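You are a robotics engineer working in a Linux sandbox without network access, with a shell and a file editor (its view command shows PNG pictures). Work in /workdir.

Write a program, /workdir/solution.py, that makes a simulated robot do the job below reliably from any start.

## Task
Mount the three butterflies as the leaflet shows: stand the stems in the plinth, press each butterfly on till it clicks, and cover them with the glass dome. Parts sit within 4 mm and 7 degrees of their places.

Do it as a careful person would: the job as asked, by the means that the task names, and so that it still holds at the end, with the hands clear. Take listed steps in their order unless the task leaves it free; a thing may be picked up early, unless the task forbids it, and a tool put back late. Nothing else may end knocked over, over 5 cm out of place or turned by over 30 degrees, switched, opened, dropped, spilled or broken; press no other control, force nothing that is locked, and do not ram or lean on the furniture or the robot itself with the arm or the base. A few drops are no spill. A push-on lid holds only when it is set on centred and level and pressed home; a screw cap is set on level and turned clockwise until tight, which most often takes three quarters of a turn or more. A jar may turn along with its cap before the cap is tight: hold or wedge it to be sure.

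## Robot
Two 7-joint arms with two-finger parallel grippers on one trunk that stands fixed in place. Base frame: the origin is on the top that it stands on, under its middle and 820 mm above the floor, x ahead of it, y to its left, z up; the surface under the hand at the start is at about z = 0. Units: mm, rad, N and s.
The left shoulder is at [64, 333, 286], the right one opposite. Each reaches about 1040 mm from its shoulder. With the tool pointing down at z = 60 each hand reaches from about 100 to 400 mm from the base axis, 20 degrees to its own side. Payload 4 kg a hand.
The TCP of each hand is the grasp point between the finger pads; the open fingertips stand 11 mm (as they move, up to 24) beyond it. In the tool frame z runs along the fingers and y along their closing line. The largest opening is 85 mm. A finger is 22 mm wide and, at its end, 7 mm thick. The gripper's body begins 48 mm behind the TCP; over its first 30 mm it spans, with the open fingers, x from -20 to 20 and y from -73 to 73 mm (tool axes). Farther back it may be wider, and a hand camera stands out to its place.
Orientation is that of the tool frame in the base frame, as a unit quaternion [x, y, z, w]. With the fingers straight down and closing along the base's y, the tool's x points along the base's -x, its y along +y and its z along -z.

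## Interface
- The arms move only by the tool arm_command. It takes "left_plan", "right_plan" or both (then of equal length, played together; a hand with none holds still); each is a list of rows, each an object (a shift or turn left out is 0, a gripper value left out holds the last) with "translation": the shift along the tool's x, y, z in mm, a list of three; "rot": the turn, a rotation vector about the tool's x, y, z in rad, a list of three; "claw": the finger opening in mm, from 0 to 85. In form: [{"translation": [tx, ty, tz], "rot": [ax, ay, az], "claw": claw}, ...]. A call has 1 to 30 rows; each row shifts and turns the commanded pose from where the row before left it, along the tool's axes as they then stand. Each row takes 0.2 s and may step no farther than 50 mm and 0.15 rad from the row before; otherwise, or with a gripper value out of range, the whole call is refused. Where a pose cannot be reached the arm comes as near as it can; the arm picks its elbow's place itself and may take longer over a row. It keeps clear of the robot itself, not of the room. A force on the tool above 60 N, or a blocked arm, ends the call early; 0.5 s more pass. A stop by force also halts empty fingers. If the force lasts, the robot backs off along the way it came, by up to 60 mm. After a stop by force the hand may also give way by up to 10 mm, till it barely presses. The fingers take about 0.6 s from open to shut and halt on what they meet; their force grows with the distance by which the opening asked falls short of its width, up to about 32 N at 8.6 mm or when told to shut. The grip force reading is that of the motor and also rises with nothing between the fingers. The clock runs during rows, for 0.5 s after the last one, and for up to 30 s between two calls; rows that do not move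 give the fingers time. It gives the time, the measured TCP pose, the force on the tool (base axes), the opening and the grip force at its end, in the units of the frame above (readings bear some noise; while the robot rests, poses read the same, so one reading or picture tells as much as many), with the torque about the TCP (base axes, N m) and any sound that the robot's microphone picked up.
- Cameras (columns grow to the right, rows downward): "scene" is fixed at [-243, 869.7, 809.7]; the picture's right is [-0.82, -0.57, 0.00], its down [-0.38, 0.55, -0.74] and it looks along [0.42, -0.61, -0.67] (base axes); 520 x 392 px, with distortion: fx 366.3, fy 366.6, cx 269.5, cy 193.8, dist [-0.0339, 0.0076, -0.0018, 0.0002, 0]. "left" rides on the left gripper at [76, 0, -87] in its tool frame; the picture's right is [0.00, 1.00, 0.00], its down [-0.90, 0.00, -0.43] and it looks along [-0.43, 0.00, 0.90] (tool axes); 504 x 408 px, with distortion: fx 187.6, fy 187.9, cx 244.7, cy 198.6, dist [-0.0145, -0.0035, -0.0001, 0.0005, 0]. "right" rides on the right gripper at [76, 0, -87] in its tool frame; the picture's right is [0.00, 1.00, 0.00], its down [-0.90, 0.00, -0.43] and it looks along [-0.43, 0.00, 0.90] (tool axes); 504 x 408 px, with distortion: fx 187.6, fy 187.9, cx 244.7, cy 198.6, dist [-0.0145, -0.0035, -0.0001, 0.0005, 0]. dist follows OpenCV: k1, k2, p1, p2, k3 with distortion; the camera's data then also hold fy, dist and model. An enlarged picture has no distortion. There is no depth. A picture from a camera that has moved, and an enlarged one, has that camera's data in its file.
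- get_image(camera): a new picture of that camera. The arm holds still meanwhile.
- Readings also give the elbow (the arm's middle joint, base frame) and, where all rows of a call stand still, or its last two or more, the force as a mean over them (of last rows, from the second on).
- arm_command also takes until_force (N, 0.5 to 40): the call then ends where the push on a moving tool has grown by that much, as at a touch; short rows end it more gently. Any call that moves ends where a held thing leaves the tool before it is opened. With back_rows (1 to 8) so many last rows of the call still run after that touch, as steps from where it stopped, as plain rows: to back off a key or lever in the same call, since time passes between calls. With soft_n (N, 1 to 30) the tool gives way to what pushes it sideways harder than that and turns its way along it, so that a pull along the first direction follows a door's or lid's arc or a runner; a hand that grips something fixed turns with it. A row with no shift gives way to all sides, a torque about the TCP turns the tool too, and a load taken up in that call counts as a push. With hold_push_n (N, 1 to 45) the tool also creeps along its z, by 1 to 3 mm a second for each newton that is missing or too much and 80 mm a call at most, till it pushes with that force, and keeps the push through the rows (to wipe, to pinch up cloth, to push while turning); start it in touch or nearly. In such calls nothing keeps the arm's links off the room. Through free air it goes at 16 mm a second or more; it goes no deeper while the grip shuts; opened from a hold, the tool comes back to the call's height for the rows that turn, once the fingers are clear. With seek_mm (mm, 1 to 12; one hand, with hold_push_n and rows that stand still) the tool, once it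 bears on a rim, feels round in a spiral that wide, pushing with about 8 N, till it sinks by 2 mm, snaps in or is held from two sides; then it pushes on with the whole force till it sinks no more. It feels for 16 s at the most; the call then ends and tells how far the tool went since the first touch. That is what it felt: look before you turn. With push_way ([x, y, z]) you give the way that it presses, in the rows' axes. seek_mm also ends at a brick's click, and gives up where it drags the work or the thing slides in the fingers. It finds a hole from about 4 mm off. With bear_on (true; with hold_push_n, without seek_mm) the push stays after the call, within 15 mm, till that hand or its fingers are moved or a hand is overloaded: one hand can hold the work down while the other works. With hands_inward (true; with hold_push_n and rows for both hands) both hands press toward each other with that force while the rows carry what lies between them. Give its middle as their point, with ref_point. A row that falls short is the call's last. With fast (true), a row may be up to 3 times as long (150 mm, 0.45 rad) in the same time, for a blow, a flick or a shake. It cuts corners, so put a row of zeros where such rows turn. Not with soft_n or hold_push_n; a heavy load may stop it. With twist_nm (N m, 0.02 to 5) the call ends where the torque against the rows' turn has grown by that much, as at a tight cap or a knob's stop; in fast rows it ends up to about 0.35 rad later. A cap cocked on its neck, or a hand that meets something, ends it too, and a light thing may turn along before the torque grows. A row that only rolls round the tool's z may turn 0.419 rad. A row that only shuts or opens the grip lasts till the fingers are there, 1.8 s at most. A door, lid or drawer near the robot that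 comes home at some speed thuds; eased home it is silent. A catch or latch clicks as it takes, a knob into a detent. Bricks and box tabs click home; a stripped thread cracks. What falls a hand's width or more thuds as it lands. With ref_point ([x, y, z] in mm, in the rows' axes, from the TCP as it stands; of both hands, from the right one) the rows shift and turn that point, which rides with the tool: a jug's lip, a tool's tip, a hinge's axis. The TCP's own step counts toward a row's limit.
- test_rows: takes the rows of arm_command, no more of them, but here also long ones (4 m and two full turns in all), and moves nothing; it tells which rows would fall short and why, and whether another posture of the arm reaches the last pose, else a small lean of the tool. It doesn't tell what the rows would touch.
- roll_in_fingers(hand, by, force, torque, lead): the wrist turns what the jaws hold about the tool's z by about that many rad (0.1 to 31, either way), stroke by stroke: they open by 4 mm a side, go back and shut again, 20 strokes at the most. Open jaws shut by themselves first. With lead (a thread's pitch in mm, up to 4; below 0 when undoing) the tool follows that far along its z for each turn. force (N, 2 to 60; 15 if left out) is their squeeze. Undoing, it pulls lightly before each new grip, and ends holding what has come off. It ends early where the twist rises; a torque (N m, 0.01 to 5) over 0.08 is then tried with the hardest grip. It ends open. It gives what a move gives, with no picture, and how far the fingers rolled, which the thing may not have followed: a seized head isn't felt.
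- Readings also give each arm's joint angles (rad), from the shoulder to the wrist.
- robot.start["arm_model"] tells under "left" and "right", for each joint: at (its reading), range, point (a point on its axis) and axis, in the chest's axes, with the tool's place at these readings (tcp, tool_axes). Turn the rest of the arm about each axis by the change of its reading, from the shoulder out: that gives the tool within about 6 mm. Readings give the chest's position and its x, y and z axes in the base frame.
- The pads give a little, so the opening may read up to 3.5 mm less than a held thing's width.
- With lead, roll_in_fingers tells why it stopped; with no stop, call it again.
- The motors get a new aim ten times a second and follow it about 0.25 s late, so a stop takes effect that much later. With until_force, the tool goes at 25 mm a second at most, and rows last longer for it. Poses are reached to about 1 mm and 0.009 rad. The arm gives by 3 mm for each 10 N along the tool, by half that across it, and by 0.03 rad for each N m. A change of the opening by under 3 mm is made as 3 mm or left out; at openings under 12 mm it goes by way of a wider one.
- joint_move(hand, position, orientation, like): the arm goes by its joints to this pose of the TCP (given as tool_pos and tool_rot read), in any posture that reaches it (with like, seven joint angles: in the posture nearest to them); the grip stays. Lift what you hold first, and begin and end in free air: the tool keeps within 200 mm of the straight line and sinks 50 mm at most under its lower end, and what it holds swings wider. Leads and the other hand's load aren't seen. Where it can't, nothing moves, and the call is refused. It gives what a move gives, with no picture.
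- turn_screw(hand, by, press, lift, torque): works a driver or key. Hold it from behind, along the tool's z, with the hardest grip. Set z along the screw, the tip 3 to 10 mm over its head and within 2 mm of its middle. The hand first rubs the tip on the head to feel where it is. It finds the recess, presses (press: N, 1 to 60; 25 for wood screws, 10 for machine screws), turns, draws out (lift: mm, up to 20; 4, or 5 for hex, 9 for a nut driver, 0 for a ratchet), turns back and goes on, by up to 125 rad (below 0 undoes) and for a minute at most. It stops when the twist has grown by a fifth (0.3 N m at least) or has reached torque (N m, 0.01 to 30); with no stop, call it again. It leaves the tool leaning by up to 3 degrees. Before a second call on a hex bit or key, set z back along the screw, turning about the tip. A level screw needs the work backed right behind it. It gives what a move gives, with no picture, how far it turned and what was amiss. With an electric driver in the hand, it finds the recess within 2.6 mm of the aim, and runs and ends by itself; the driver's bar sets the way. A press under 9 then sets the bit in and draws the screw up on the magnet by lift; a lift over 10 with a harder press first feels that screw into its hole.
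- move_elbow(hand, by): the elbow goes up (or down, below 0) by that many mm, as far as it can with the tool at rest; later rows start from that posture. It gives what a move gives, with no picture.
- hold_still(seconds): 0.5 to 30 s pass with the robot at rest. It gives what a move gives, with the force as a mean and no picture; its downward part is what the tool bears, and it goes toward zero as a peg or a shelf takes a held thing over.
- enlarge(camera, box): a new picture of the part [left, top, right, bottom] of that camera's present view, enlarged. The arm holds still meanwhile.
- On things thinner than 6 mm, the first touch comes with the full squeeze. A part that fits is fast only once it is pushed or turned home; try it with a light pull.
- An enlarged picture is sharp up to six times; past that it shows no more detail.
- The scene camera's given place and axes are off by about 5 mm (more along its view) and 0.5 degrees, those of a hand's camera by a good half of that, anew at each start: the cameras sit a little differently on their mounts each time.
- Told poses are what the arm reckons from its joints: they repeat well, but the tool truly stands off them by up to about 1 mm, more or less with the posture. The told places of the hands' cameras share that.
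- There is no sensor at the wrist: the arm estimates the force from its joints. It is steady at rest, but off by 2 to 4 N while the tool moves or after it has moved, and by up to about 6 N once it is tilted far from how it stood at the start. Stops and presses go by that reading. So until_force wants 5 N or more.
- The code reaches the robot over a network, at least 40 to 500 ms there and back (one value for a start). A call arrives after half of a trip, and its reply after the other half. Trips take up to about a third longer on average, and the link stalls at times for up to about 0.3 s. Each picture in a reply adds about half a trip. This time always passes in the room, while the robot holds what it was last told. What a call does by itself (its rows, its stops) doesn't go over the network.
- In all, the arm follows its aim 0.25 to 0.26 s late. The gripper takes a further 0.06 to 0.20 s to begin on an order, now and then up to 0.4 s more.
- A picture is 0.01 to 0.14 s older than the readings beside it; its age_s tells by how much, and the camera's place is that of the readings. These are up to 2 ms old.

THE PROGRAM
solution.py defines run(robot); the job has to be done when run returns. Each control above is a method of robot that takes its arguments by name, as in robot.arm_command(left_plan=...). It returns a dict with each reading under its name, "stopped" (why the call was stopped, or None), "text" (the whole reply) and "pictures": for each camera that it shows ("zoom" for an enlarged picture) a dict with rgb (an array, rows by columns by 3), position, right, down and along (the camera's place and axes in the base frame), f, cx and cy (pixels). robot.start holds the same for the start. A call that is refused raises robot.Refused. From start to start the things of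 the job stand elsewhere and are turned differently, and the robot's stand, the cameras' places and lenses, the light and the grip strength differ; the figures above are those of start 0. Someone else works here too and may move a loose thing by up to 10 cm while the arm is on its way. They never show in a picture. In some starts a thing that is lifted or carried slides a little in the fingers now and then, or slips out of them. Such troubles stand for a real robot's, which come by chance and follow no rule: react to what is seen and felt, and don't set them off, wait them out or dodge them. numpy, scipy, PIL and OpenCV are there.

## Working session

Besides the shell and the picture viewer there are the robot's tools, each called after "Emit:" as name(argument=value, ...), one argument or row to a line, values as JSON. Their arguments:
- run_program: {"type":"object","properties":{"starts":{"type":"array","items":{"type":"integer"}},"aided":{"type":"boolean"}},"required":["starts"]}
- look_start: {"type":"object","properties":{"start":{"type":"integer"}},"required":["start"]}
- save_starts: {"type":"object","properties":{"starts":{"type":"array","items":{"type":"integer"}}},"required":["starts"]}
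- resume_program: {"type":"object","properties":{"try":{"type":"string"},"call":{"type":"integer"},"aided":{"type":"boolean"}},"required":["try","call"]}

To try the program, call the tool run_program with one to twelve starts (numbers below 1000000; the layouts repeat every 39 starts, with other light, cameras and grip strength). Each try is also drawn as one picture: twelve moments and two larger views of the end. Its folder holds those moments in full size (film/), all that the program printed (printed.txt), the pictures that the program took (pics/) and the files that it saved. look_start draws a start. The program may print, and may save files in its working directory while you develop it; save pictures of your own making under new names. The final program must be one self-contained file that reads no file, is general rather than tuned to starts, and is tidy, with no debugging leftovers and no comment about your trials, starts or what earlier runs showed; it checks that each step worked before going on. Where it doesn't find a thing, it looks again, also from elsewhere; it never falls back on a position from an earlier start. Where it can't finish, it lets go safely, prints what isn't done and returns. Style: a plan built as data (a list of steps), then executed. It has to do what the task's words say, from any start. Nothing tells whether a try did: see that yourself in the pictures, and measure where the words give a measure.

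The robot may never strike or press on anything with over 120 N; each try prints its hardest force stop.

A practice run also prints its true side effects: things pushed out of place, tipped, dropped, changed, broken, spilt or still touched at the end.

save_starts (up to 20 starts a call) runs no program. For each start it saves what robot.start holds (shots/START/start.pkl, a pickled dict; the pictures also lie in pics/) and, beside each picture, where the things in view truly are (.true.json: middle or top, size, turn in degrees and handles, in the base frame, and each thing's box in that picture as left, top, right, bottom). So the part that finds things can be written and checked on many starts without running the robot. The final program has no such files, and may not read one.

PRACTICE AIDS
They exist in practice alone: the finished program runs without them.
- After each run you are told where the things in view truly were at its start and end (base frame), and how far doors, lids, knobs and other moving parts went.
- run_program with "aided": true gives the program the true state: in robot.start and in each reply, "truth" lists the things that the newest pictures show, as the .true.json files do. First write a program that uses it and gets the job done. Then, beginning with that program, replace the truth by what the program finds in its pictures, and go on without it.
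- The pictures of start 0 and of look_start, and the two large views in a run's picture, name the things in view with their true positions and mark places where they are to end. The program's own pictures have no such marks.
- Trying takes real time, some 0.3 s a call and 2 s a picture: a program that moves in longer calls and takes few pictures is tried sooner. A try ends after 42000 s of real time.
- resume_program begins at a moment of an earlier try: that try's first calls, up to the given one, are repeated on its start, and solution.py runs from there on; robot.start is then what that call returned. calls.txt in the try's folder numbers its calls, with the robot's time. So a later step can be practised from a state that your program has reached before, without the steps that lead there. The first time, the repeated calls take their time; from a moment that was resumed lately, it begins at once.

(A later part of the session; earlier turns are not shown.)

```bash
cd /workdir; cat > tab.py <<'E'
import json,pickle,sys
for s in range(40):
    T={}
    for c in ['scene','left','right']:
        for t in json.load(open(f'shots/{s}/pics/000_{c}.true.json'))['things']:
            T[t['name']]=t
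    d=pickle.load(open(f'shots/{s}/start.pkl','rb'))
    print(s,'L',d['left_tool_pos'],'R',d['right_tool_pos'],'scene',d['pictures']['scene']['position'], d['chest position'])
    for n,t in sorted(T.items()):
        if any(k in n for k in ['stem','butterfly','dome','plinth']):
            print('   ',n,t['centre'],t.get('yaw'),t.get('tilt'),t.get('foot_top_z'),t.get('size'))
E
python3 tab.py
```

```text
0 L [451.3, -83.3, 310.6] R [392.0, -445.2, 260.5] scene [-243.   869.7  809.7] [0.0, 0.1, 285.9]
    blue enamel butterfly [213.0, -421.0, 38.0] -90.0 0 [16.0, 60.0] [46.0, 12.0, 44.0]
    glass dome [196.0, -99.0, 98.0] -83.0 0 [8.0, 187.0] [111.0, 111.0, 179.0]
    long brass stem [315.0, -203.0, 65.0] -90.0 0 [12.0, 117.0] [13.0, 13.0, 105.0]
    medium brass stem [239.0, -203.0, 50.0] -90.0 0 [12.0, 87.0] [13.0, 13.0, 75.0]
    orange enamel butterfly [184.0, -198.0, 12.0] -92.0 104 [0.0, 23.0] [46.0, 12.0, 44.0]
    short brass stem [290.0, -56.0, 31.0] -31.0 0 [8.0, 53.0] [13.0, 13.0, 45.0]
    yellow enamel butterfly [255.0, -421.0, 38.0] -90.0 0 [16.0, 60.0] [46.0, 12.0, 44.0]
1 L [372.2, -54.0, 282.2] R [350.6, -520.3, 352.3] scene [-242.1  855.3  895.6] [-0.2, -0.0, 285.9]
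    blue enamel butterfly [202.0, -394.0, 15.0] 38.0 87 [2.0, 29.0] [46.0, 12.0, 44.0]
    glass dome [290.0, -67.0, 98.0] 92.0 0 [8.0, 187.0] [111.0, 111.0, 179.0]
    long brass stem [315.0, -203.0, 65.0] -90.0 0 [12.0, 117.0] [13.0, 13.0, 105.0]
    medium brass stem [239.0, -203.0, 50.0] -90.0 0 [12.0, 87.0] [13.0, 13.0, 75.0]
    orange enamel butterfly [297.0, -421.0, 38.0] -90.0 0 [16.0, 60.0] [46.0, 12.0, 44.0]
    short brass stem [347.0, -207.0, 31.0] -157.0 0 [8.0, 53.0] [13.0, 13.0, 45.0]
    yellow enamel butterfly [255.0, -421.0, 38.0] -90.0 0 [16.0, 60.0] [46.0, 12.0, 44.0]
2 L [460.0, -4.1, 360.9] R [442.8, -631.0, 288.8] scene [-510.5  950.3 1188.3] [-0.1, -0.0, 285.8]
    blue enamel butterfly [197.0, -405.0, 13.0] -98.0 99 [3.0, 23.0] [46.0, 12.0, 44.0]
    glass dome [292.0, -83.0, 98.0] 178.0 0 [8.0, 187.0] [111.0, 111.0, 179.0]
    long brass stem [315.0, -203.0, 65.0] -90.0 0 [12.0, 117.0] [13.0, 13.0, 105.0]
    medium brass stem [239.0, -203.0, 50.0] -90.0 0 [12.0, 87.0] [13.0, 13.0, 75.0]
    orange enamel butterfly [297.0, -421.0, 38.0] -90.0 0 [16.0, 60.0] [46.0, 12.0, 44.0]
    short brass stem [354.0, -208.0, 31.0] -144.0 0 [8.0, 53.0] [13.0, 13.0, 45.0]
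    yellow enamel butterfly [255.0, -421.0, 38.0] -90.0 0 [16.0, 60.0] [46.0, 12.0, 44.0]
3 L [459.2, -17.1, 360.8] R [440.0, -506.4, 275.1] scene [-103.6  -30.3  802.2] [-0.1, 0.1, 285.6]
    blue enamel butterfly [213.0, -421.0, 38.0] -90.0 0 [16.0, 60.0] [46.0, 12.0, 44.0]
    glass dome [229.0, -84.0, 98.0] 13.0 0 [8.0, 187.0] [111.0, 111.0, 179.0]
    long brass stem [315.0, -203.0, 65.0] -90.0 0 [12.0, 117.0] [13.0, 13.0, 105.0]
    medium brass stem [239.0, -203.0, 50.0] -90.0 0 [12.0, 87.0] [13.0, 13.0, 75.0]
    orange enamel butterfly [297.0, -421.0, 38.0] -90.0 0 [16.0, 60.0] [46.0, 12.0, 44.0]
    short brass stem [277.0, -203.0, 35.0] -90.0 0 [12.0, 57.0] [13.0, 13.0, 45.0]
    yellow enamel butterfly [255.0, -421.0, 38.0] -90.0 0 [16.0, 60.0] [46.0, 12.0, 44.0]
4 L [541.5, -46.4, 280.6] R [426.2, -451.6, 322.1] scene [-86.  -17.  814.7] [0.0, -0.1, 285.7]
    blue enamel butterfly [213.0, -421.0, 38.0] -90.0 0 [16.0, 60.0] [46.0, 12.0, 44.0]
    glass dome [264.0, -33.0, 96.0] -145.0 8 [-3.0, 195.0] [111.0, 111.0, 179.0]
    long brass stem [315.0, -203.0, 65.0] -90.0 0 [12.0, 117.0] [13.0, 13.0, 105.0]
    medium brass stem [239.0, -203.0, 50.0] -90.0 0 [12.0, 87.0] [13.0, 13.0, 75.0]
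    orange enamel butterfly [297.0, -421.0, 38.0] -90.0 0 [16.0, 60.0] [46.0, 12.0, 44.0]
    short brass stem [352.0, -161.0, 31.0] -133.0 0 [8.0, 53.0] [13.0, 13.0, 45.0]
    yellow enamel butterfly [255.0, -421.0, 38.0] -90.0 0 [16.0, 60.0] [46.0, 12.0, 44.0]
5 L [543.2, -5.8, 284.5] R [406.1, -477.2, 309.4] scene [-101.8  -15.2  798.9] [0.1, 0.0, 285.8]
    blue enamel butterfly [202.0, -435.0, 15.0] 17.0 109 [0.0, 31.0] [46.0, 12.0, 44.0]
    glass dome [286.0, -62.0, 98.0] 67.0 0 [8.0, 187.0] [111.0, 111.0, 179.0]
    long brass stem [315.0, -203.0, 65.0] -90.0 0 [12.0, 117.0] [13.0, 13.0, 105.0]
    medium brass stem [239.0, -203.0, 50.0] -90.0 0 [12.0, 87.0] [13.0, 13.0, 75.0]
    orange enamel butterfly [297.0, -421.0, 38.0] -90.0 0 [16.0, 60.0] [46.0, 12.0, 44.0]
    short brass stem [277.0, -203.0, 35.0] -90.0 0 [12.0, 57.0] [13.0, 13.0, 45.0]
    yellow enamel butterfly [255.0, -421.0, 38.0] -90.0 0 [16.0, 60.0] [46.0, 12.0, 44.0]
6 L [459.5, -10.2, 360.1] R [403.3, -480.0, 299.4] scene [-96.3 -31.1 808.8] [0.1, -0.0, 285.9]
    blue enamel butterfly [363.0, -174.0, 10.0] -82.0 89 [4.0, 17.0] [46.0, 12.0, 44.0]
    glass dome [217.0, -62.0, 96.0] 45.0 8 [-2.0, 195.0] [111.0, 111.0, 179.0]
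    long brass stem [315.0, -203.0, 65.0] -90.0 0 [12.0, 117.0] [13.0, 13.0, 105.0]
    medium brass stem [239.0, -203.0, 50.0] -90.0 0 [12.0, 87.0] [13.0, 13.0, 75.0]
    orange enamel butterfly [297.0, -421.0, 38.0] -90.0 0 [16.0, 60.0] [46.0, 12.0, 44.0]
    short brass stem [346.0, -54.0, 31.0] -60.0 0 [8.0, 53.0] [13.0, 13.0, 45.0]
    yellow enamel butterfly [188.0, -334.0, 11.0] 96.0 89 [4.0, 17.0] [46.0, 12.0, 44.0]
7 L [541.7, -44.8, 290.5] R [418.2, -644.0, 290.2] scene [-228.3  838.   863.2] [-0.2, 0.2, 285.9]
    blue enamel butterfly [242.0, -437.0, 12.0] -2.0 100 [2.0, 22.0] [46.0, 12.0, 44.0]
    glass dome [359.0, -88.0, 98.0] -9.0 0 [8.0, 187.0] [111.0, 111.0, 179.0]
    long brass stem [365.0, -203.0, 65.0] -90.0 0 [12.0, 117.0] [13.0, 13.0, 105.0]
    medium brass stem [289.0, -203.0, 50.0] -90.0 0 [12.0, 87.0] [13.0, 13.0, 75.0]
    orange enamel butterfly [347.0, -421.0, 38.0] -90.0 0 [16.0, 60.0] [46.0, 12.0, 44.0]
    short brass stem [274.0, -34.0, 23.0] -90.0 0 [0.0, 45.0] [13.0, 13.0, 45.0]
    yellow enamel butterfly [305.0, -421.0, 38.0] -90.0 0 [16.0, 60.0] [46.0, 12.0, 44.0]
8 L [460.1, -9.6, 360.9] R [413.6, -628.3, 282.8] scene [-397.3  942.5 1293.4] [-0.0, -0.0, 285.9]
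    blue enamel butterfly [244.0, -368.0, 14.0] -52.0 103 [-1.0, 30.0] [46.0, 12.0, 44.0]
    glass dome [249.0, -26.0, 96.0] -102.0 7 [-3.0, 194.0] [111.0, 111.0, 179.0]
    long brass stem [365.0, -153.0, 65.0] -90.0 0 [12.0, 117.0] [13.0, 13.0, 105.0]
    medium brass stem [289.0, -153.0, 50.0] -90.0 0 [12.0, 87.0] [13.0, 13.0, 75.0]
    orange enamel butterfly [347.0, -371.0, 38.0] -90.0 0 [16.0, 60.0] [46.0, 12.0, 44.0]
    short brass stem [327.0, -153.0, 35.0] -90.0 0 [12.0, 57.0] [13.0, 13.0, 45.0]
    yellow enamel butterfly [305.0, -371.0, 38.0] -90.0 0 [16.0, 60.0] [46.0, 12.0, 44.0]
9 L [375.0, -29.1, 254.4] R [393.1, -536.2, 320.4] scene [-104.6  -14.5  796.6] [0.1, 0.1, 285.8]
    blue enamel butterfly [250.0, -439.0, 14.0] -119.0 89 [3.0, 26.0] [46.0, 12.0, 44.0]
    glass dome [298.0, -74.0, 98.0] -166.0 0 [8.0, 187.0] [111.0, 111.0, 179.0]
    long brass stem [365.0, -203.0, 65.0] -90.0 0 [12.0, 117.0] [13.0, 13.0, 105.0]
    medium brass stem [289.0, -203.0, 50.0] -90.0 0 [12.0, 87.0] [13.0, 13.0, 75.0]
    orange enamel butterfly [347.0, -421.0, 38.0] -90.0 0 [16.0, 60.0] [46.0, 12.0, 44.0]
    short brass stem [256.0, -182.0, 31.0] 75.0 0 [8.0, 53.0] [13.0, 13.0, 45.0]
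    yellow enamel butterfly [305.0, -421.0, 38.0] -90.0 0 [16.0, 60.0] [46.0, 12.0, 44.0]
10 L [372.5, -51.1, 347.6] R [348.3, -529.8, 354.4] scene [-323.8  731.6  979.8] [0.0, -0.1, 285.7]
    blue enamel butterfly [242.0, -85.0, 13.0] 70.0 97 [4.0, 22.0] [46.0, 12.0, 44.0]
    glass dome [355.0, -55.0, 98.0] 121.0 0 [8.0, 187.0] [111.0, 111.0, 179.0]
    long brass stem [365.0, -153.0, 65.0] -90.0 0 [12.0, 117.0] [13.0, 13.0, 105.0]
    medium brass stem [289.0, -153.0, 50.0] -90.0 0 [12.0, 87.0] [13.0, 13.0, 75.0]
    orange enamel butterfly [347.0, -371.0, 38.0] -90.0 0 [16.0, 60.0] [46.0, 12.0, 44.0]
    short brass stem [256.0, -159.0, 31.0] -17.0 0 [8.0, 53.0] [13.0, 13.0, 45.0]
    yellow enamel butterfly [305.0, -371.0, 38.0] -90.0 0 [16.0, 60.0] [46.0, 12.0, 44.0]
11 L [374.5, -38.6, 275.2] R [427.7, -485.8, 271.3] scene [-102.9  -16.7  798.4] [-0.3, -0.0, 285.7]
    blue enamel butterfly [194.0, -203.0, 13.0] 0.0 97 [4.0, 22.0] [46.0, 12.0, 44.0]
    glass dome [213.0, -118.0, 98.0] -5.0 0 [8.0, 187.0] [111.0, 111.0, 179.0]
    long brass stem [315.0, -203.0, 65.0] -90.0 0 [12.0, 117.0] [13.0, 13.0, 105.0]
    medium brass stem [239.0, -203.0, 50.0] -90.0 0 [12.0, 87.0] [13.0, 13.0, 75.0]
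    orange enamel butterfly [297.0, -421.0, 38.0] -90.0 0 [16.0, 60.0] [46.0, 12.0, 44.0]
    short brass stem [305.0, -28.0, 23.0] 153.0 0 [0.0, 45.0] [13.0, 13.0, 45.0]
    yellow enamel butterfly [255.0, -421.0, 38.0] -90.0 0 [16.0, 60.0] [46.0, 12.0, 44.0]
12 L [459.6, -10.8, 360.7] R [428.2, -618.7, 275.0] scene [-93.  -24.  809.2] [-0.3, 0.0, 285.9]
    blue enamel butterfly [263.0, -421.0, 38.0] -90.0 0 [16.0, 60.0] [46.0, 12.0, 44.0]
    glass dome [352.0, -74.0, 98.0] 58.0 0 [8.0, 187.0] [111.0, 111.0, 179.0]
    long brass stem [365.0, -203.0, 65.0] -90.0 0 [12.0, 117.0] [13.0, 13.0, 105.0]
    medium brass stem [289.0, -203.0, 50.0] -90.0 0 [12.0, 87.0] [13.0, 13.0, 75.0]
    orange enamel butterfly [347.0, -421.0, 38.0] -90.0 0 [16.0, 60.0] [46.0, 12.0, 44.0]
    short brass stem [257.0, -172.0, 31.0] 77.0 0 [8.0, 53.0] [13.0, 13.0, 45.0]
    yellow enamel butterfly [305.0, -421.0, 38.0] -90.0 0 [16.0, 60.0] [46.0, 12.0, 44.0]
13 L [454.0, -73.1, 360.5] R [464.4, -592.3, 271.6] scene [-96.4 -20.3 804.7] [-0.0, -0.1, 285.8]
    blue enamel butterfly [263.0, -371.0, 38.0] -90.0 0 [16.0, 60.0] [46.0, 12.0, 44.0]
    glass dome [278.0, -62.0, 98.0] 80.0 0 [8.0, 187.0] [111.0, 111.0, 179.0]
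    long brass stem [365.0, -153.0, 65.0] -90.0 0 [12.0, 117.0] [13.0, 13.0, 105.0]
    medium brass stem [289.0, -153.0, 50.0] -90.0 0 [12.0, 87.0] [13.0, 13.0, 75.0]
    orange enamel butterfly [347.0, -371.0, 38.0] -90.0 0 [16.0, 60.0] [46.0, 12.0, 44.0]
    short brass stem [372.0, -10.0, 31.0] -103.0 0 [8.0, 53.0] [13.0, 13.0, 45.0]
    yellow enamel butterfly [305.0, -371.0, 38.0] -90.0 0 [16.0, 60.0] [46.0, 12.0, 44.0]
14 L [460.3, -13.5, 360.6] R [430.9, -556.2, 333.8] scene [-113.   -37.   798.6] [-0.0, -0.0, 285.7]
    blue enamel butterfly [197.0, -398.0, 13.0] 180.0 97 [4.0, 22.0] [46.0, 12.0, 44.0]
    glass dome [239.0, -108.0, 98.0] -58.0 0 [8.0, 187.0] [111.0, 111.0, 179.0]
    long brass stem [315.0, -203.0, 65.0] -90.0 0 [12.0, 117.0] [13.0, 13.0, 105.0]
    medium brass stem [239.0, -203.0, 50.0] -90.0 0 [12.0, 87.0] [13.0, 13.0, 75.0]
    orange enamel butterfly [297.0, -421.0, 38.0] -90.0 0 [16.0, 60.0] [46.0, 12.0, 44.0]
    short brass stem [277.0, -203.0, 35.0] -90.0 0 [12.0, 57.0] [13.0, 13.0, 45.0]
    yellow enamel butterfly [255.0, -421.0, 38.0] -90.0 0 [16.0, 60.0] [46.0, 12.0, 44.0]
15 L [453.5, -76.7, 360.5] R [413.8, -628.2, 335.6] scene [-102.2  -25.9  801.5] [-0.0, 0.0, 285.7]
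    blue enamel butterfly [213.0, -421.0, 38.0] -90.0 0 [16.0, 60.0] [46.0, 12.0, 44.0]
    glass dome [215.0, -28.0, 95.0] -84.0 6 [-1.0, 190.0] [111.0, 111.0, 179.0]
    long brass stem [315.0, -203.0, 65.0] -90.0 0 [12.0, 117.0] [13.0, 13.0, 105.0]
    medium brass stem [239.0, -203.0, 50.0] -90.0 0 [12.0, 87.0] [13.0, 13.0, 75.0]
    orange enamel butterfly [364.0, -310.0, 12.0] 95.0 103 [1.0, 23.0] [46.0, 12.0, 44.0]
    short brass stem [325.0, -94.0, 31.0] 125.0 0 [8.0, 53.0] [13.0, 13.0, 45.0]
    yellow enamel butterfly [255.0, -421.0, 38.0] -90.0 0 [16.0, 60.0] [46.0, 12.0, 44.0]
16 L [458.5, -32.7, 360.6] R [431.7, -649.2, 302.7] scene [-105.9  -18.5  796.7] [0.0, 0.0, 285.8]
    blue enamel butterfly [182.0, -404.0, 10.0] 43.0 89 [4.0, 17.0] [46.0, 12.0, 44.0]
    glass dome [300.0, -51.0, 98.0] 57.0 0 [8.0, 187.0] [111.0, 111.0, 179.0]
    long brass stem [315.0, -203.0, 65.0] -90.0 0 [12.0, 117.0] [13.0, 13.0, 105.0]
    medium brass stem [239.0, -203.0, 50.0] -90.0 0 [12.0, 87.0] [13.0, 13.0, 75.0]
    orange enamel butterfly [297.0, -421.0, 38.0] -90.0 0 [16.0, 60.0] [46.0, 12.0, 44.0]
    short brass stem [352.0, -219.0, 31.0] -62.0 0 [8.0, 53.0] [13.0, 13.0, 45.0]
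    yellow enamel butterfly [188.0, -162.0, 13.0] 47.0 97 [4.0, 22.0] [46.0, 12.0, 44.0]
17 L [452.1, -84.2, 289.4] R [395.5, -434.6, 309.1] scene [-793.5 1198.8 1305.6] [-0.1, -0.0, 285.8]
    blue enamel butterfly [213.0, -421.0, 38.0] -90.0 0 [16.0, 60.0] [46.0, 12.0, 44.0]
    glass dome [206.0, -94.0, 98.0] 171.0 0 [8.0, 187.0] [111.0, 111.0, 179.0]
    long brass stem [315.0, -203.0, 65.0] -90.0 0 [12.0, 117.0] [13.0, 13.0, 105.0]
    medium brass stem [239.0, -203.0, 50.0] -90.0 0 [12.0, 87.0] [13.0, 13.0, 75.0]
    orange enamel butterfly [355.0, -200.0, 13.0] 153.0 97 [4.0, 22.0] [46.0, 12.0, 44.0]
    short brass stem [301.0, -55.0, 31.0] 7.0 0 [8.0, 53.0] [13.0, 13.0, 45.0]
    yellow enamel butterfly [255.0, -421.0, 38.0] -90.0 0 [16.0, 60.0] [46.0, 12.0, 44.0]
18 L [453.0, -79.6, 329.4] R [355.1, -517.0, 358.3] scene [-100.5  -35.1  807. ] [-0.1, -0.1, 286.0]
    blue enamel butterfly [213.0, -421.0, 38.0] -90.0 0 [16.0, 60.0] [46.0, 12.0, 44.0]
    glass dome [298.0, -94.0, 98.0] -87.0 0 [8.0, 187.0] [111.0, 111.0, 179.0]
    long brass stem [315.0, -203.0, 65.0] -90.0 0 [12.0, 117.0] [13.0, 13.0, 105.0]
    medium brass stem [239.0, -203.0, 50.0] -90.0 0 [12.0, 87.0] [13.0, 13.0, 75.0]
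    orange enamel butterfly [297.0, -421.0, 38.0] -90.0 0 [16.0, 60.0] [46.0, 12.0, 44.0]
    short brass stem [211.0, -122.0, 31.0] -12.0 0 [8.0, 53.0] [13.0, 13.0, 45.0]
    yellow enamel butterfly [255.0, -421.0, 38.0] -90.0 0 [16.0, 60.0] [46.0, 12.0, 44.0]
19 L [453.6, -74.0, 361.0] R [433.9, -452.3, 304.6] scene [-102.3  -24.9  801.1] [0.2, 0.0, 285.7]
    blue enamel butterfly [213.0, -421.0, 38.0] -90.0 0 [16.0, 60.0] [46.0, 12.0, 44.0]
    glass dome [241.0, -13.0, 94.0] -116.0 5 [-2.0, 190.0] [111.0, 111.0, 179.0]
    long brass stem [315.0, -203.0, 65.0] -90.0 0 [12.0, 117.0] [13.0, 13.0, 105.0]
    medium brass stem [239.0, -203.0, 50.0] -90.0 0 [12.0, 87.0] [13.0, 13.0, 75.0]
    orange enamel butterfly [297.0, -421.0, 38.0] -90.0 0 [16.0, 60.0] [46.0, 12.0, 44.0]
    short brass stem [348.0, -196.0, 31.0] 45.0 0 [8.0, 53.0] [13.0, 13.0, 45.0]
    yellow enamel butterfly [255.0, -421.0, 38.0] -90.0 0 [16.0, 60.0] [46.0, 12.0, 44.0]
20 L [451.3, -90.0, 304.8] R [421.7, -623.2, 307.5] scene [-97.8 -24.8 804.8] [0.3, 0.1, 285.7]
    blue enamel butterfly [213.0, -421.0, 38.0] -90.0 0 [16.0, 60.0] [46.0, 12.0, 44.0]
    glass dome [275.0, -112.0, 98.0] -90.0 0 [8.0, 187.0] [111.0, 111.0, 179.0]
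    long brass stem [315.0, -203.0, 65.0] -90.0 0 [12.0, 117.0] [13.0, 13.0, 105.0]
    medium brass stem [239.0, -203.0, 50.0] -90.0 0 [12.0, 87.0] [13.0, 13.0, 75.0]
    orange enamel butterfly [297.0, -421.0, 38.0] -90.0 0 [16.0, 60.0] [46.0, 12.0, 44.0]
    short brass stem [272.0, -14.0, 23.0] -120.0 0 [0.0, 45.0] [13.0, 13.0, 45.0]
    yellow enamel butterfly [255.0, -421.0, 38.0] -90.0 0 [16.0, 60.0] [46.0, 12.0, 44.0]
21 L [458.6, -29.8, 361.1] R [384.8, -495.6, 325.0] scene [-107.2  -29.2  799. ] [-0.1, -0.1, 285.7]
    blue enamel butterfly [213.0, -421.0, 38.0] -90.0 0 [16.0, 60.0] [46.0, 12.0, 44.0]
    glass dome [292.0, -63.0, 98.0] 139.0 0 [8.0, 187.0] [111.0, 111.0, 179.0]
    long brass stem [315.0, -203.0, 65.0] -90.0 0 [12.0, 117.0] [13.0, 13.0, 105.0]
    medium brass stem [239.0, -203.0, 50.0] -90.0 0 [12.0, 87.0] [13.0, 13.0, 75.0]
    orange enamel butterfly [297.0, -421.0, 38.0] -90.0 0 [16.0, 60.0] [46.0, 12.0, 44.0]
    short brass stem [196.0, -200.0, 31.0] -157.0 0 [8.0, 53.0] [13.0, 13.0, 45.0]
    yellow enamel butterfly [255.0, -421.0, 38.0] -90.0 0 [16.0, 60.0] [46.0, 12.0, 44.0]
22 L [452.4, -82.4, 358.7] R [406.6, -476.8, 281.6] scene [-334.8  642.2  979.8] [-0.1, -0.0, 285.8]
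    blue enamel butterfly [197.0, -410.0, 15.0] 164.0 92 [4.0, 27.0] [46.0, 12.0, 44.0]
    glass dome [204.0, -60.0, 95.0] 170.0 7 [-3.0, 193.0] [111.0, 111.0, 179.0]
    long brass stem [315.0, -203.0, 65.0] -90.0 0 [12.0, 117.0] [13.0, 13.0, 105.0]
    medium brass stem [239.0, -203.0, 50.0] -90.0 0 [12.0, 87.0] [13.0, 13.0, 75.0]
    orange enamel butterfly [297.0, -421.0, 38.0] -90.0 0 [16.0, 60.0] [46.0, 12.0, 44.0]
    short brass stem [299.0, -128.0, 31.0] 7.0 0 [8.0, 53.0] [13.0, 13.0, 45.0]
    yellow enamel butterfly [255.0, -421.0, 38.0] -90.0 0 [16.0, 60.0] [46.0, 12.0, 44.0]
23 L [538.4, -75.0, 327.6] R [454.3, -480.6, 336.5] scene [-100.8  -36.1  807.2] [-0.1, 0.0, 285.6]
    blue enamel butterfly [263.0, -371.0, 38.0] -90.0 0 [16.0, 60.0] [46.0, 12.0, 44.0]
    glass dome [239.0, -35.0, 96.0] 45.0 8 [-2.0, 194.0] [111.0, 111.0, 179.0]
    long brass stem [365.0, -153.0, 65.0] -90.0 0 [12.0, 117.0] [13.0, 13.0, 105.0]
    medium brass stem [289.0, -153.0, 50.0] -90.0 0 [12.0, 87.0] [13.0, 13.0, 75.0]
    orange enamel butterfly [347.0, -371.0, 38.0] -90.0 0 [16.0, 60.0] [46.0, 12.0, 44.0]
    short brass stem [327.0, -153.0, 35.0] -90.0 0 [12.0, 57.0] [13.0, 13.0, 45.0]
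    yellow enamel butterfly [305.0, -371.0, 38.0] -90.0 0 [16.0, 60.0] [46.0, 12.0, 44.0]
24 L [539.2, -67.5, 323.6] R [428.6, -588.0, 355.7] scene [-431.9  779.   793.2] [-0.1, 0.1, 285.8]
    blue enamel butterfly [263.0, -371.0, 38.0] -90.0 0 [16.0, 60.0] [46.0, 12.0, 44.0]
    glass dome [305.0, -67.0, 98.0] 88.0 0 [8.0, 187.0] [111.0, 111.0, 179.0]
    long brass stem [365.0, -153.0, 65.0] -90.0 0 [12.0, 117.0] [13.0, 13.0, 105.0]
    medium brass stem [289.0, -153.0, 50.0] -90.0 0 [12.0, 87.0] [13.0, 13.0, 75.0]
    orange enamel butterfly [347.0, -371.0, 38.0] -90.0 0 [16.0, 60.0] [46.0, 12.0, 44.0]
    short brass stem [403.0, -6.0, 31.0] 60.0 0 [8.0, 53.0] [13.0, 13.0, 45.0]
    yellow enamel butterfly [305.0, -371.0, 38.0] -90.0 0 [16.0, 60.0] [46.0, 12.0, 44.0]
25 L [459.2, -24.2, 360.6] R [402.1, -481.2, 292.6] scene [-99.1 -25.4 803.9] [0.1, 0.1, 285.8]
    blue enamel butterfly [358.0, -152.0, 12.0] 66.0 100 [1.0, 24.0] [46.0, 12.0, 44.0]
    glass dome [200.0, -110.0, 98.0] 75.0 0 [8.0, 187.0] [111.0, 111.0, 179.0]
    long brass stem [315.0, -203.0, 65.0] -90.0 0 [12.0, 117.0] [13.0, 13.0, 105.0]
    medium brass stem [239.0, -203.0, 50.0] -90.0 0 [12.0, 87.0] [13.0, 13.0, 75.0]
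    orange enamel butterfly [297.0, -421.0, 38.0] -90.0 0 [16.0, 60.0] [46.0, 12.0, 44.0]
    short brass stem [289.0, -20.0, 23.0] 162.0 0 [0.0, 45.0] [13.0, 13.0, 45.0]
    yellow enamel butterfly [255.0, -421.0, 38.0] -90.0 0 [16.0, 60.0] [46.0, 12.0, 44.0]
26 L [538.7, -69.3, 332.3] R [433.1, -551.1, 352.2] scene [-97.3 -25.6 805.6] [0.1, -0.0, 285.9]
    blue enamel butterfly [213.0, -421.0, 38.0] -90.0 0 [16.0, 60.0] [46.0, 12.0, 44.0]
    glass dome [307.0, -76.0, 98.0] -120.0 0 [8.0, 187.0] [111.0, 111.0, 179.0]
    long brass stem [315.0, -203.0, 65.0] -90.0 0 [12.0, 117.0] [13.0, 13.0, 105.0]
    medium brass stem [239.0, -203.0, 50.0] -90.0 0 [12.0, 87.0] [13.0, 13.0, 75.0]
    orange enamel butterfly [297.0, -421.0, 38.0] -90.0 0 [16.0, 60.0] [46.0, 12.0, 44.0]
    short brass stem [277.0, -203.0, 35.0] -90.0 0 [12.0, 57.0] [13.0, 13.0, 45.0]
    yellow enamel butterfly [255.0, -421.0, 38.0] -90.0 0 [16.0, 60.0] [46.0, 12.0, 44.0]
27 L [456.7, -52.0, 360.9] R [433.9, -520.0, 285.6] scene [-98.9 -25.4 804.1] [-0.0, 0.2, 285.9]
    blue enamel butterfly [213.0, -421.0, 38.0] -90.0 0 [16.0, 60.0] [46.0, 12.0, 44.0]
    glass dome [274.0, -71.0, 98.0] -75.0 0 [8.0, 187.0] [111.0, 111.0, 179.0]
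    long brass stem [315.0, -203.0, 65.0] -90.0 0 [12.0, 117.0] [13.0, 13.0, 105.0]
    medium brass stem [239.0, -203.0, 50.0] -90.0 0 [12.0, 87.0] [13.0, 13.0, 75.0]
    orange enamel butterfly [297.0, -421.0, 38.0] -90.0 0 [16.0, 60.0] [46.0, 12.0, 44.0]
    short brass stem [196.0, -183.0, 31.0] -165.0 0 [8.0, 53.0] [13.0, 13.0, 45.0]
    yellow enamel butterfly [255.0, -421.0, 38.0] -90.0 0 [16.0, 60.0] [46.0, 12.0, 44.0]
28 L [458.8, -16.4, 360.6] R [460.7, -584.2, 276.6] scene [-312.7  605.7 1076.5] [0.0, -0.0, 285.7]
    blue enamel butterfly [213.0, -421.0, 38.0] -90.0 0 [16.0, 60.0] [46.0, 12.0, 44.0]
    glass dome [319.0, -58.0, 98.0] -97.0 0 [8.0, 187.0] [111.0, 111.0, 179.0]
    long brass stem [315.0, -203.0, 65.0] -90.0 0 [12.0, 117.0] [13.0, 13.0, 105.0]
    medium brass stem [239.0, -203.0, 50.0] -90.0 0 [12.0, 87.0] [13.0, 13.0, 75.0]
    orange enamel butterfly [297.0, -421.0, 38.0] -90.0 0 [16.0, 60.0] [46.0, 12.0, 44.0]
    short brass stem [211.0, -219.0, 31.0] -58.0 0 [8.0, 53.0] [13.0, 13.0, 45.0]
    yellow enamel butterfly [255.0, -421.0, 38.0] -90.0 0 [16.0, 60.0] [46.0, 12.0, 44.0]
29 L [368.9, -71.4, 351.3] R [394.0, -562.1, 314.6] scene [-304.1  845.   901. ] [-0.0, 0.3, 285.5]
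    blue enamel butterfly [213.0, -421.0, 38.0] -90.0 0 [16.0, 60.0] [46.0, 12.0, 44.0]
    glass dome [233.0, -24.0, 95.0] 67.0 6 [-2.0, 192.0] [111.0, 111.0, 179.0]
    long brass stem [315.0, -203.0, 65.0] -90.0 0 [12.0, 117.0] [13.0, 13.0, 105.0]
    medium brass stem [239.0, -203.0, 50.0] -90.0 0 [12.0, 87.0] [13.0, 13.0, 75.0]
    orange enamel butterfly [297.0, -421.0, 38.0] -90.0 0 [16.0, 60.0] [46.0, 12.0, 44.0]
    short brass stem [207.0, -171.0, 31.0] 74.0 0 [8.0, 53.0] [13.0, 13.0, 45.0]
    yellow enamel butterfly [255.0, -421.0, 38.0] -90.0 0 [16.0, 60.0] [46.0, 12.0, 44.0]
30 L [535.4, -93.0, 259.3] R [359.7, -470.1, 330.6] scene [-414.7  836.  1242.1] [-0.0, -0.2, 285.7]
    blue enamel butterfly [213.0, -421.0, 38.0] -90.0 0 [16.0, 60.0] [46.0, 12.0, 44.0]
    glass dome [245.0, -86.0, 98.0] -14.0 0 [8.0, 187.0] [111.0, 111.0, 179.0]
    long brass stem [315.0, -203.0, 65.0] -90.0 0 [12.0, 117.0] [13.0, 13.0, 105.0]
    medium brass stem [239.0, -203.0, 50.0] -90.0 0 [12.0, 87.0] [13.0, 13.0, 75.0]
    orange enamel butterfly [297.0, -421.0, 38.0] -90.0 0 [16.0, 60.0] [46.0, 12.0, 44.0]
    short brass stem [344.0, -101.0, 31.0] -126.0 0 [8.0, 53.0] [13.0, 13.0, 45.0]
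    yellow enamel butterfly [255.0, -421.0, 38.0] -90.0 0 [16.0, 60.0] [46.0, 12.0, 44.0]
31 L [459.8, -17.3, 360.9] R [461.1, -594.4, 268.3] scene [-461.8  909.3 1284.1] [0.0, 0.0, 285.7]
    blue enamel butterfly [213.0, -421.0, 38.0] -90.0 0 [16.0, 60.0] [46.0, 12.0, 44.0]
    glass dome [284.0, -81.0, 98.0] -37.0 0 [8.0, 187.0] [111.0, 111.0, 179.0]
    long brass stem [315.0, -203.0, 65.0] -90.0 0 [12.0, 117.0] [13.0, 13.0, 105.0]
    medium brass stem [239.0, -203.0, 50.0] -90.0 0 [12.0, 87.0] [13.0, 13.0, 75.0]
    orange enamel butterfly [181.0, -338.0, 11.0] -90.0 114 [-4.0, 26.0] [46.0, 12.0, 44.0]
    short brass stem [201.0, -195.0, 31.0] -137.0 0 [8.0, 53.0] [13.0, 13.0, 45.0]
    yellow enamel butterfly [255.0, -421.0, 38.0] -90.0 0 [16.0, 60.0] [46.0, 12.0, 44.0]
32 L [452.7, -82.3, 305.7] R [449.0, -498.8, 324.0] scene [-114.8  -35.   796.6] [0.1, -0.1, 285.9]
    blue enamel butterfly [213.0, -421.0, 38.0] -90.0 0 [16.0, 60.0] [46.0, 12.0, 44.0]
    glass dome [203.0, -59.0, 95.0] 158.0 6 [-2.0, 193.0] [111.0, 111.0, 179.0]
    long brass stem [315.0, -203.0, 65.0] -90.0 0 [12.0, 117.0] [13.0, 13.0, 105.0]
    medium brass stem [239.0, -203.0, 50.0] -90.0 0 [12.0, 87.0] [13.0, 13.0, 75.0]
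    orange enamel butterfly [297.0, -421.0, 38.0] -90.0 0 [16.0, 60.0] [46.0, 12.0, 44.0]
    short brass stem [346.0, -103.0, 31.0] -35.0 0 [8.0, 53.0] [13.0, 13.0, 45.0]
    yellow enamel butterfly [363.0, -186.0, 12.0] 63.0 101 [0.0, 25.0] [46.0, 12.0, 44.0]
33 L [536.6, -85.7, 291.9] R [437.0, -521.3, 309.4] scene [-331.6  816.5  856.8] [0.0, 0.0, 285.9]
    blue enamel butterfly [213.0, -421.0, 38.0] -90.0 0 [16.0, 60.0] [46.0, 12.0, 44.0]
    glass dome [280.0, -85.0, 98.0] 87.0 0 [8.0, 187.0] [111.0, 111.0, 179.0]
    long brass stem [315.0, -203.0, 65.0] -90.0 0 [12.0, 117.0] [13.0, 13.0, 105.0]
    medium brass stem [239.0, -203.0, 50.0] -90.0 0 [12.0, 87.0] [13.0, 13.0, 75.0]
    orange enamel butterfly [297.0, -421.0, 38.0] -90.0 0 [16.0, 60.0] [46.0, 12.0, 44.0]
    short brass stem [213.0, -206.0, 31.0] 178.0 0 [8.0, 53.0] [13.0, 13.0, 45.0]
    yellow enamel butterfly [255.0, -421.0, 38.0] -90.0 0 [16.0, 60.0] [46.0, 12.0, 44.0]
34 L [372.8, -44.2, 271.4] R [434.4, -641.1, 275.0] scene [-103.5   -9.1  796.8] [0.0, 0.0, 285.8]
    blue enamel butterfly [181.0, -240.0, 11.0] -88.0 115 [-4.0, 26.0] [46.0, 12.0, 44.0]
    glass dome [242.0, -86.0, 98.0] -53.0 0 [8.0, 187.0] [111.0, 111.0, 179.0]
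    long brass stem [315.0, -203.0, 65.0] -90.0 0 [12.0, 117.0] [13.0, 13.0, 105.0]
    medium brass stem [239.0, -203.0, 50.0] -90.0 0 [12.0, 87.0] [13.0, 13.0, 75.0]
    orange enamel butterfly [297.0, -421.0, 38.0] -90.0 0 [16.0, 60.0] [46.0, 12.0, 44.0]
    short brass stem [277.0, -203.0, 35.0] -90.0 0 [12.0, 57.0] [13.0, 13.0, 45.0]
    yellow enamel butterfly [255.0, -421.0, 38.0] -90.0 0 [16.0, 60.0] [46.0, 12.0, 44.0]
35 L [536.7, -83.4, 288.6] R [450.5, -505.4, 324.4] scene [-430.6  759.3  802.5] [0.2, 0.1, 285.8]
    blue enamel butterfly [185.0, -186.0, 10.0] 102.0 89 [4.0, 17.0] [46.0, 12.0, 44.0]
    glass dome [275.0, -112.0, 98.0] -90.0 0 [8.0, 187.0] [111.0, 111.0, 179.0]
    long brass stem [315.0, -203.0, 65.0] -90.0 0 [12.0, 117.0] [13.0, 13.0, 105.0]
    medium brass stem [239.0, -203.0, 50.0] -90.0 0 [12.0, 87.0] [13.0, 13.0, 75.0]
    orange enamel butterfly [297.0, -421.0, 38.0] -90.0 0 [16.0, 60.0] [46.0, 12.0, 44.0]
    short brass stem [303.0, -33.0, 23.0] -100.0 0 [0.0, 45.0] [13.0, 13.0, 45.0]
    yellow enamel butterfly [184.0, -336.0, 10.0] 108.0 89 [4.0, 17.0] [46.0, 12.0, 44.0]
36 L [539.8, -63.1, 324.7] R [393.5, -594.3, 293.5] scene [-380.9  642.4  882.1] [-0.1, -0.0, 285.8]
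    blue enamel butterfly [213.0, -471.0, 38.0] -90.0 0 [16.0, 60.0] [46.0, 12.0, 44.0]
    glass dome [225.0, -164.0, 98.0] 80.0 0 [8.0, 187.0] [111.0, 111.0, 179.0]
    long brass stem [315.0, -253.0, 65.0] -90.0 0 [12.0, 117.0] [13.0, 13.0, 105.0]
    medium brass stem [239.0, -253.0, 50.0] -90.0 0 [12.0, 87.0] [13.0, 13.0, 75.0]
    orange enamel butterfly [297.0, -471.0, 38.0] -90.0 0 [16.0, 60.0] [46.0, 12.0, 44.0]
    short brass stem [325.0, -84.0, 23.0] 174.0 0 [0.0, 45.0] [13.0, 13.0, 45.0]
    yellow enamel butterfly [255.0, -471.0, 38.0] -90.0 0 [16.0, 60.0] [46.0, 12.0, 44.0]
37 L [459.4, -2.7, 360.6] R [408.6, -538.5, 270.0] scene [-103.4  -50.2  814.3] [-0.0, -0.1, 285.6]
    blue enamel butterfly [189.0, -402.0, 15.0] 24.0 88 [2.0, 27.0] [46.0, 12.0, 44.0]
    glass dome [275.0, -112.0, 98.0] -90.0 0 [8.0, 187.0] [111.0, 111.0, 179.0]
    long brass stem [315.0, -203.0, 65.0] -90.0 0 [12.0, 117.0] [13.0, 13.0, 105.0]
    medium brass stem [239.0, -203.0, 50.0] -90.0 0 [12.0, 87.0] [13.0, 13.0, 75.0]
    orange enamel butterfly [297.0, -421.0, 38.0] -90.0 0 [16.0, 60.0] [46.0, 12.0, 44.0]
    short brass stem [282.0, -19.0, 23.0] -78.0 0 [0.0, 45.0] [13.0, 13.0, 45.0]
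    yellow enamel butterfly [255.0, -421.0, 38.0] -90.0 0 [16.0, 60.0] [46.0, 12.0, 44.0]
38 L [460.4, -0.8, 361.3] R [418.6, -467.2, 349.3] scene [-96.7 -38.8 812.6] [-0.1, 0.0, 285.8]
    blue enamel butterfly [213.0, -421.0, 38.0] -90.0 0 [16.0, 60.0] [46.0, 12.0, 44.0]
    glass dome [206.0, -40.0, 95.0] -13.0 6 [-2.0, 192.0] [111.0, 111.0, 179.0]
    long brass stem [315.0, -203.0, 65.0] -90.0 0 [12.0, 117.0] [13.0, 13.0, 105.0]
    medium brass stem [239.0, -203.0, 50.0] -90.0 0 [12.0, 87.0] [13.0, 13.0, 75.0]
    orange enamel butterfly [297.0, -421.0, 38.0] -90.0 0 [16.0, 60.0] [46.0, 12.0, 44.0]
    short brass stem [198.0, -162.0, 31.0] -145.0 0 [8.0, 53.0] [13.0, 13.0, 45.0]
    yellow enamel butterfly [255.0, -421.0, 38.0] -90.0 0 [16.0, 60.0] [46.0, 12.0, 44.0]
39 L [374.9, -33.4, 259.1] R [432.6, -564.7, 320.3] scene [-410.   676.3  947.9] [0.1, 0.1, 285.8]
    blue enamel butterfly [213.0, -421.0, 38.0] -90.0 0 [16.0, 60.0] [46.0, 12.0, 44.0]
    glass dome [196.0, -99.0, 98.0] -83.0 0 [8.0, 187.0] [111.0, 111.0, 179.0]
    long brass stem [315.0, -203.0, 65.0] -90.0 0 [12.0, 117.0] [13.0, 13.0, 105.0]
    medium brass stem [239.0, -203.0, 50.0] -90.0 0 [12.0, 87.0] [13.0, 13.0, 75.0]
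    orange enamel butterfly [184.0, -198.0, 12.0] -92.0 104 [0.0, 23.0] [46.0, 12.0, 44.0]
    short brass stem [290.0, -56.0, 31.0] -31.0 0 [8.0, 53.0] [13.0, 13.0, 45.0]
    yellow enamel butterfly [255.0, -421.0, 38.0] -90.0 0 [16.0, 60.0] [46.0, 12.0, 44.0]
```

```bash
cd /workdir; python3 -c "
import cv2,numpy as np
ims=[cv2.imread(f'shots/{s}/pics/000_scene.png') for s in [3,4,5,6,9,11,13,2,17]]
m=np.vstack([np.hstack(ims[i*3:i*3+3]) for i in range(3)])
cv2.imwrite('m.png',m)
"
```

```text
(no output)
```

View /workdir/m.png

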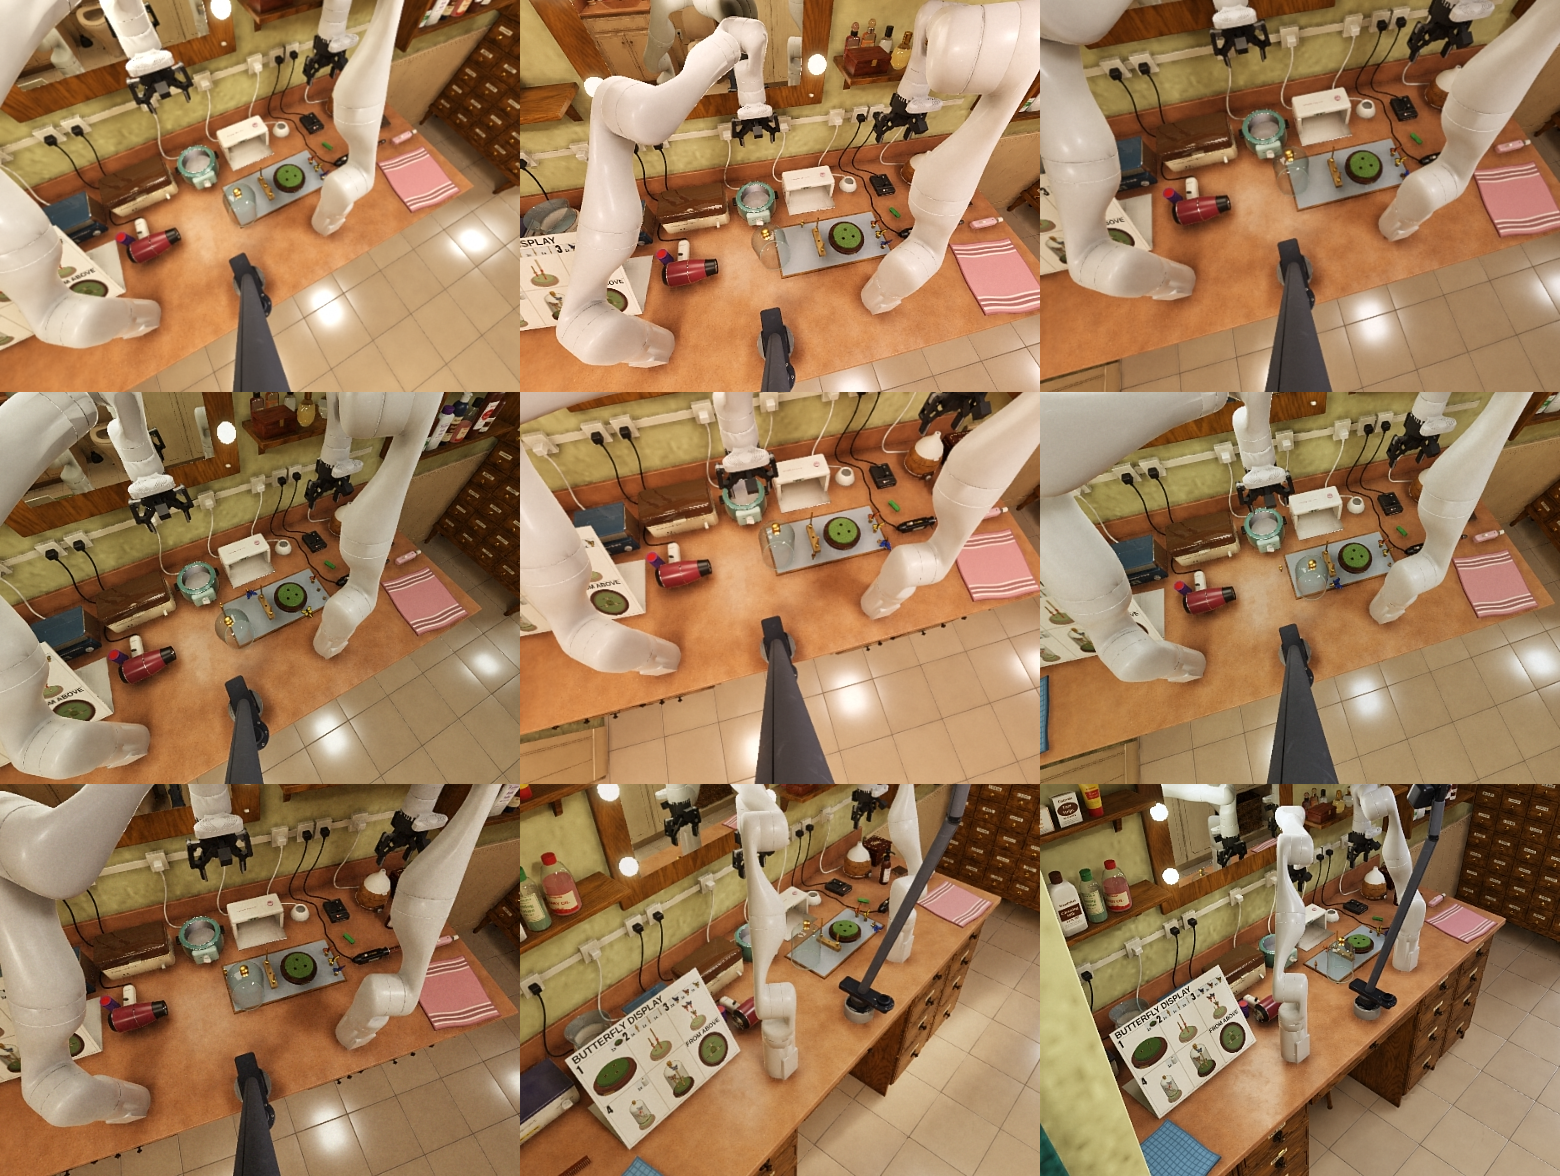

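```bash
cd /workdir; cat > lib0.py <<'E'
import numpy as np, cv2, pickle
from scipy.spatial.transform import Rotation as Rot
DOWN=np.array([[-1.,0,0],[0,1,0],[0,0,-1]])
def rz(a): return Rot.from_euler('z',a,degrees=True).as_matrix()
def ry(a): return Rot.from_euler('y',a,degrees=True).as_matrix()
def rx(a): return Rot.from_euler('x',a,degrees=True).as_matrix()
class B:
    def __init__(s,robot):
        s.r=robot; s.st=robot.start; s.n=0
    def pose(s,h): return np.array(s.st[h+'_tool_pos'],float),Rot.from_quat(s.st[h+'_tool_rot']).as_matrix()
    def move(s,h,p,R,claw=None,step=40,**k):
        p0,R0=s.pose(h); p=np.array(p,float)
        rv=Rot.from_matrix(R0.T@R).as_rotvec()
        n=int(max(1,np.ceil(np.linalg.norm(p-p0)/step),np.ceil(np.linalg.norm(rv)/0.14)))
        rows=[];Rc=R0
        for i in range(n):
            row={'translation':(Rc.T@(p-p0)/n).tolist(),'rot':(rv/n).tolist()}
            if claw is not None: row['claw']=claw
            rows.append(row); Rc=Rc@Rot.from_rotvec(rv/n).as_matrix()
        for i in range(0,n,30):
            s.st=s.r.arm_command(**{h+'_plan':rows[i:i+30]},**k)
        print('move',h,np.round(p),s.st[h+'_tool_pos'],s.st['stopped'],np.round(s.st[h+'_joint angles'],2),list(s.st['pictures']))
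        return s.st
E
cat lib0.py > solution.py; cat >> solution.py <<'E'
def run(robot):
    b=B(robot)
    r=robot.enlarge(camera='scene',box=[35,160,255,375]); print(r['text'], {k:(v if k!='rgb' else v.shape) for k,v in r['pictures']['zoom'].items()})
    robot.enlarge(camera='scene',box=[140,165,250,260])
    robot.enlarge(camera='scene',box=[160,210,250,310])
    b.move('right',[300,-330,260],DOWN)
    print(b.st['text'])
    robot.get_image(camera='right')
    r=robot.enlarge(camera='right',box=[150,30,380,230]); print(r['text'], {k:(v if k!='rgb' else v.shape) for k,v in r['pictures']['zoom'].items()})
    robot.enlarge(camera='right',box=[210,80,310,180])
    robot.enlarge(camera='right',box=[150,60,240,180])
    robot.enlarge(camera='right',box=[290,40,400,180])
E
```

```text
(no output)
```

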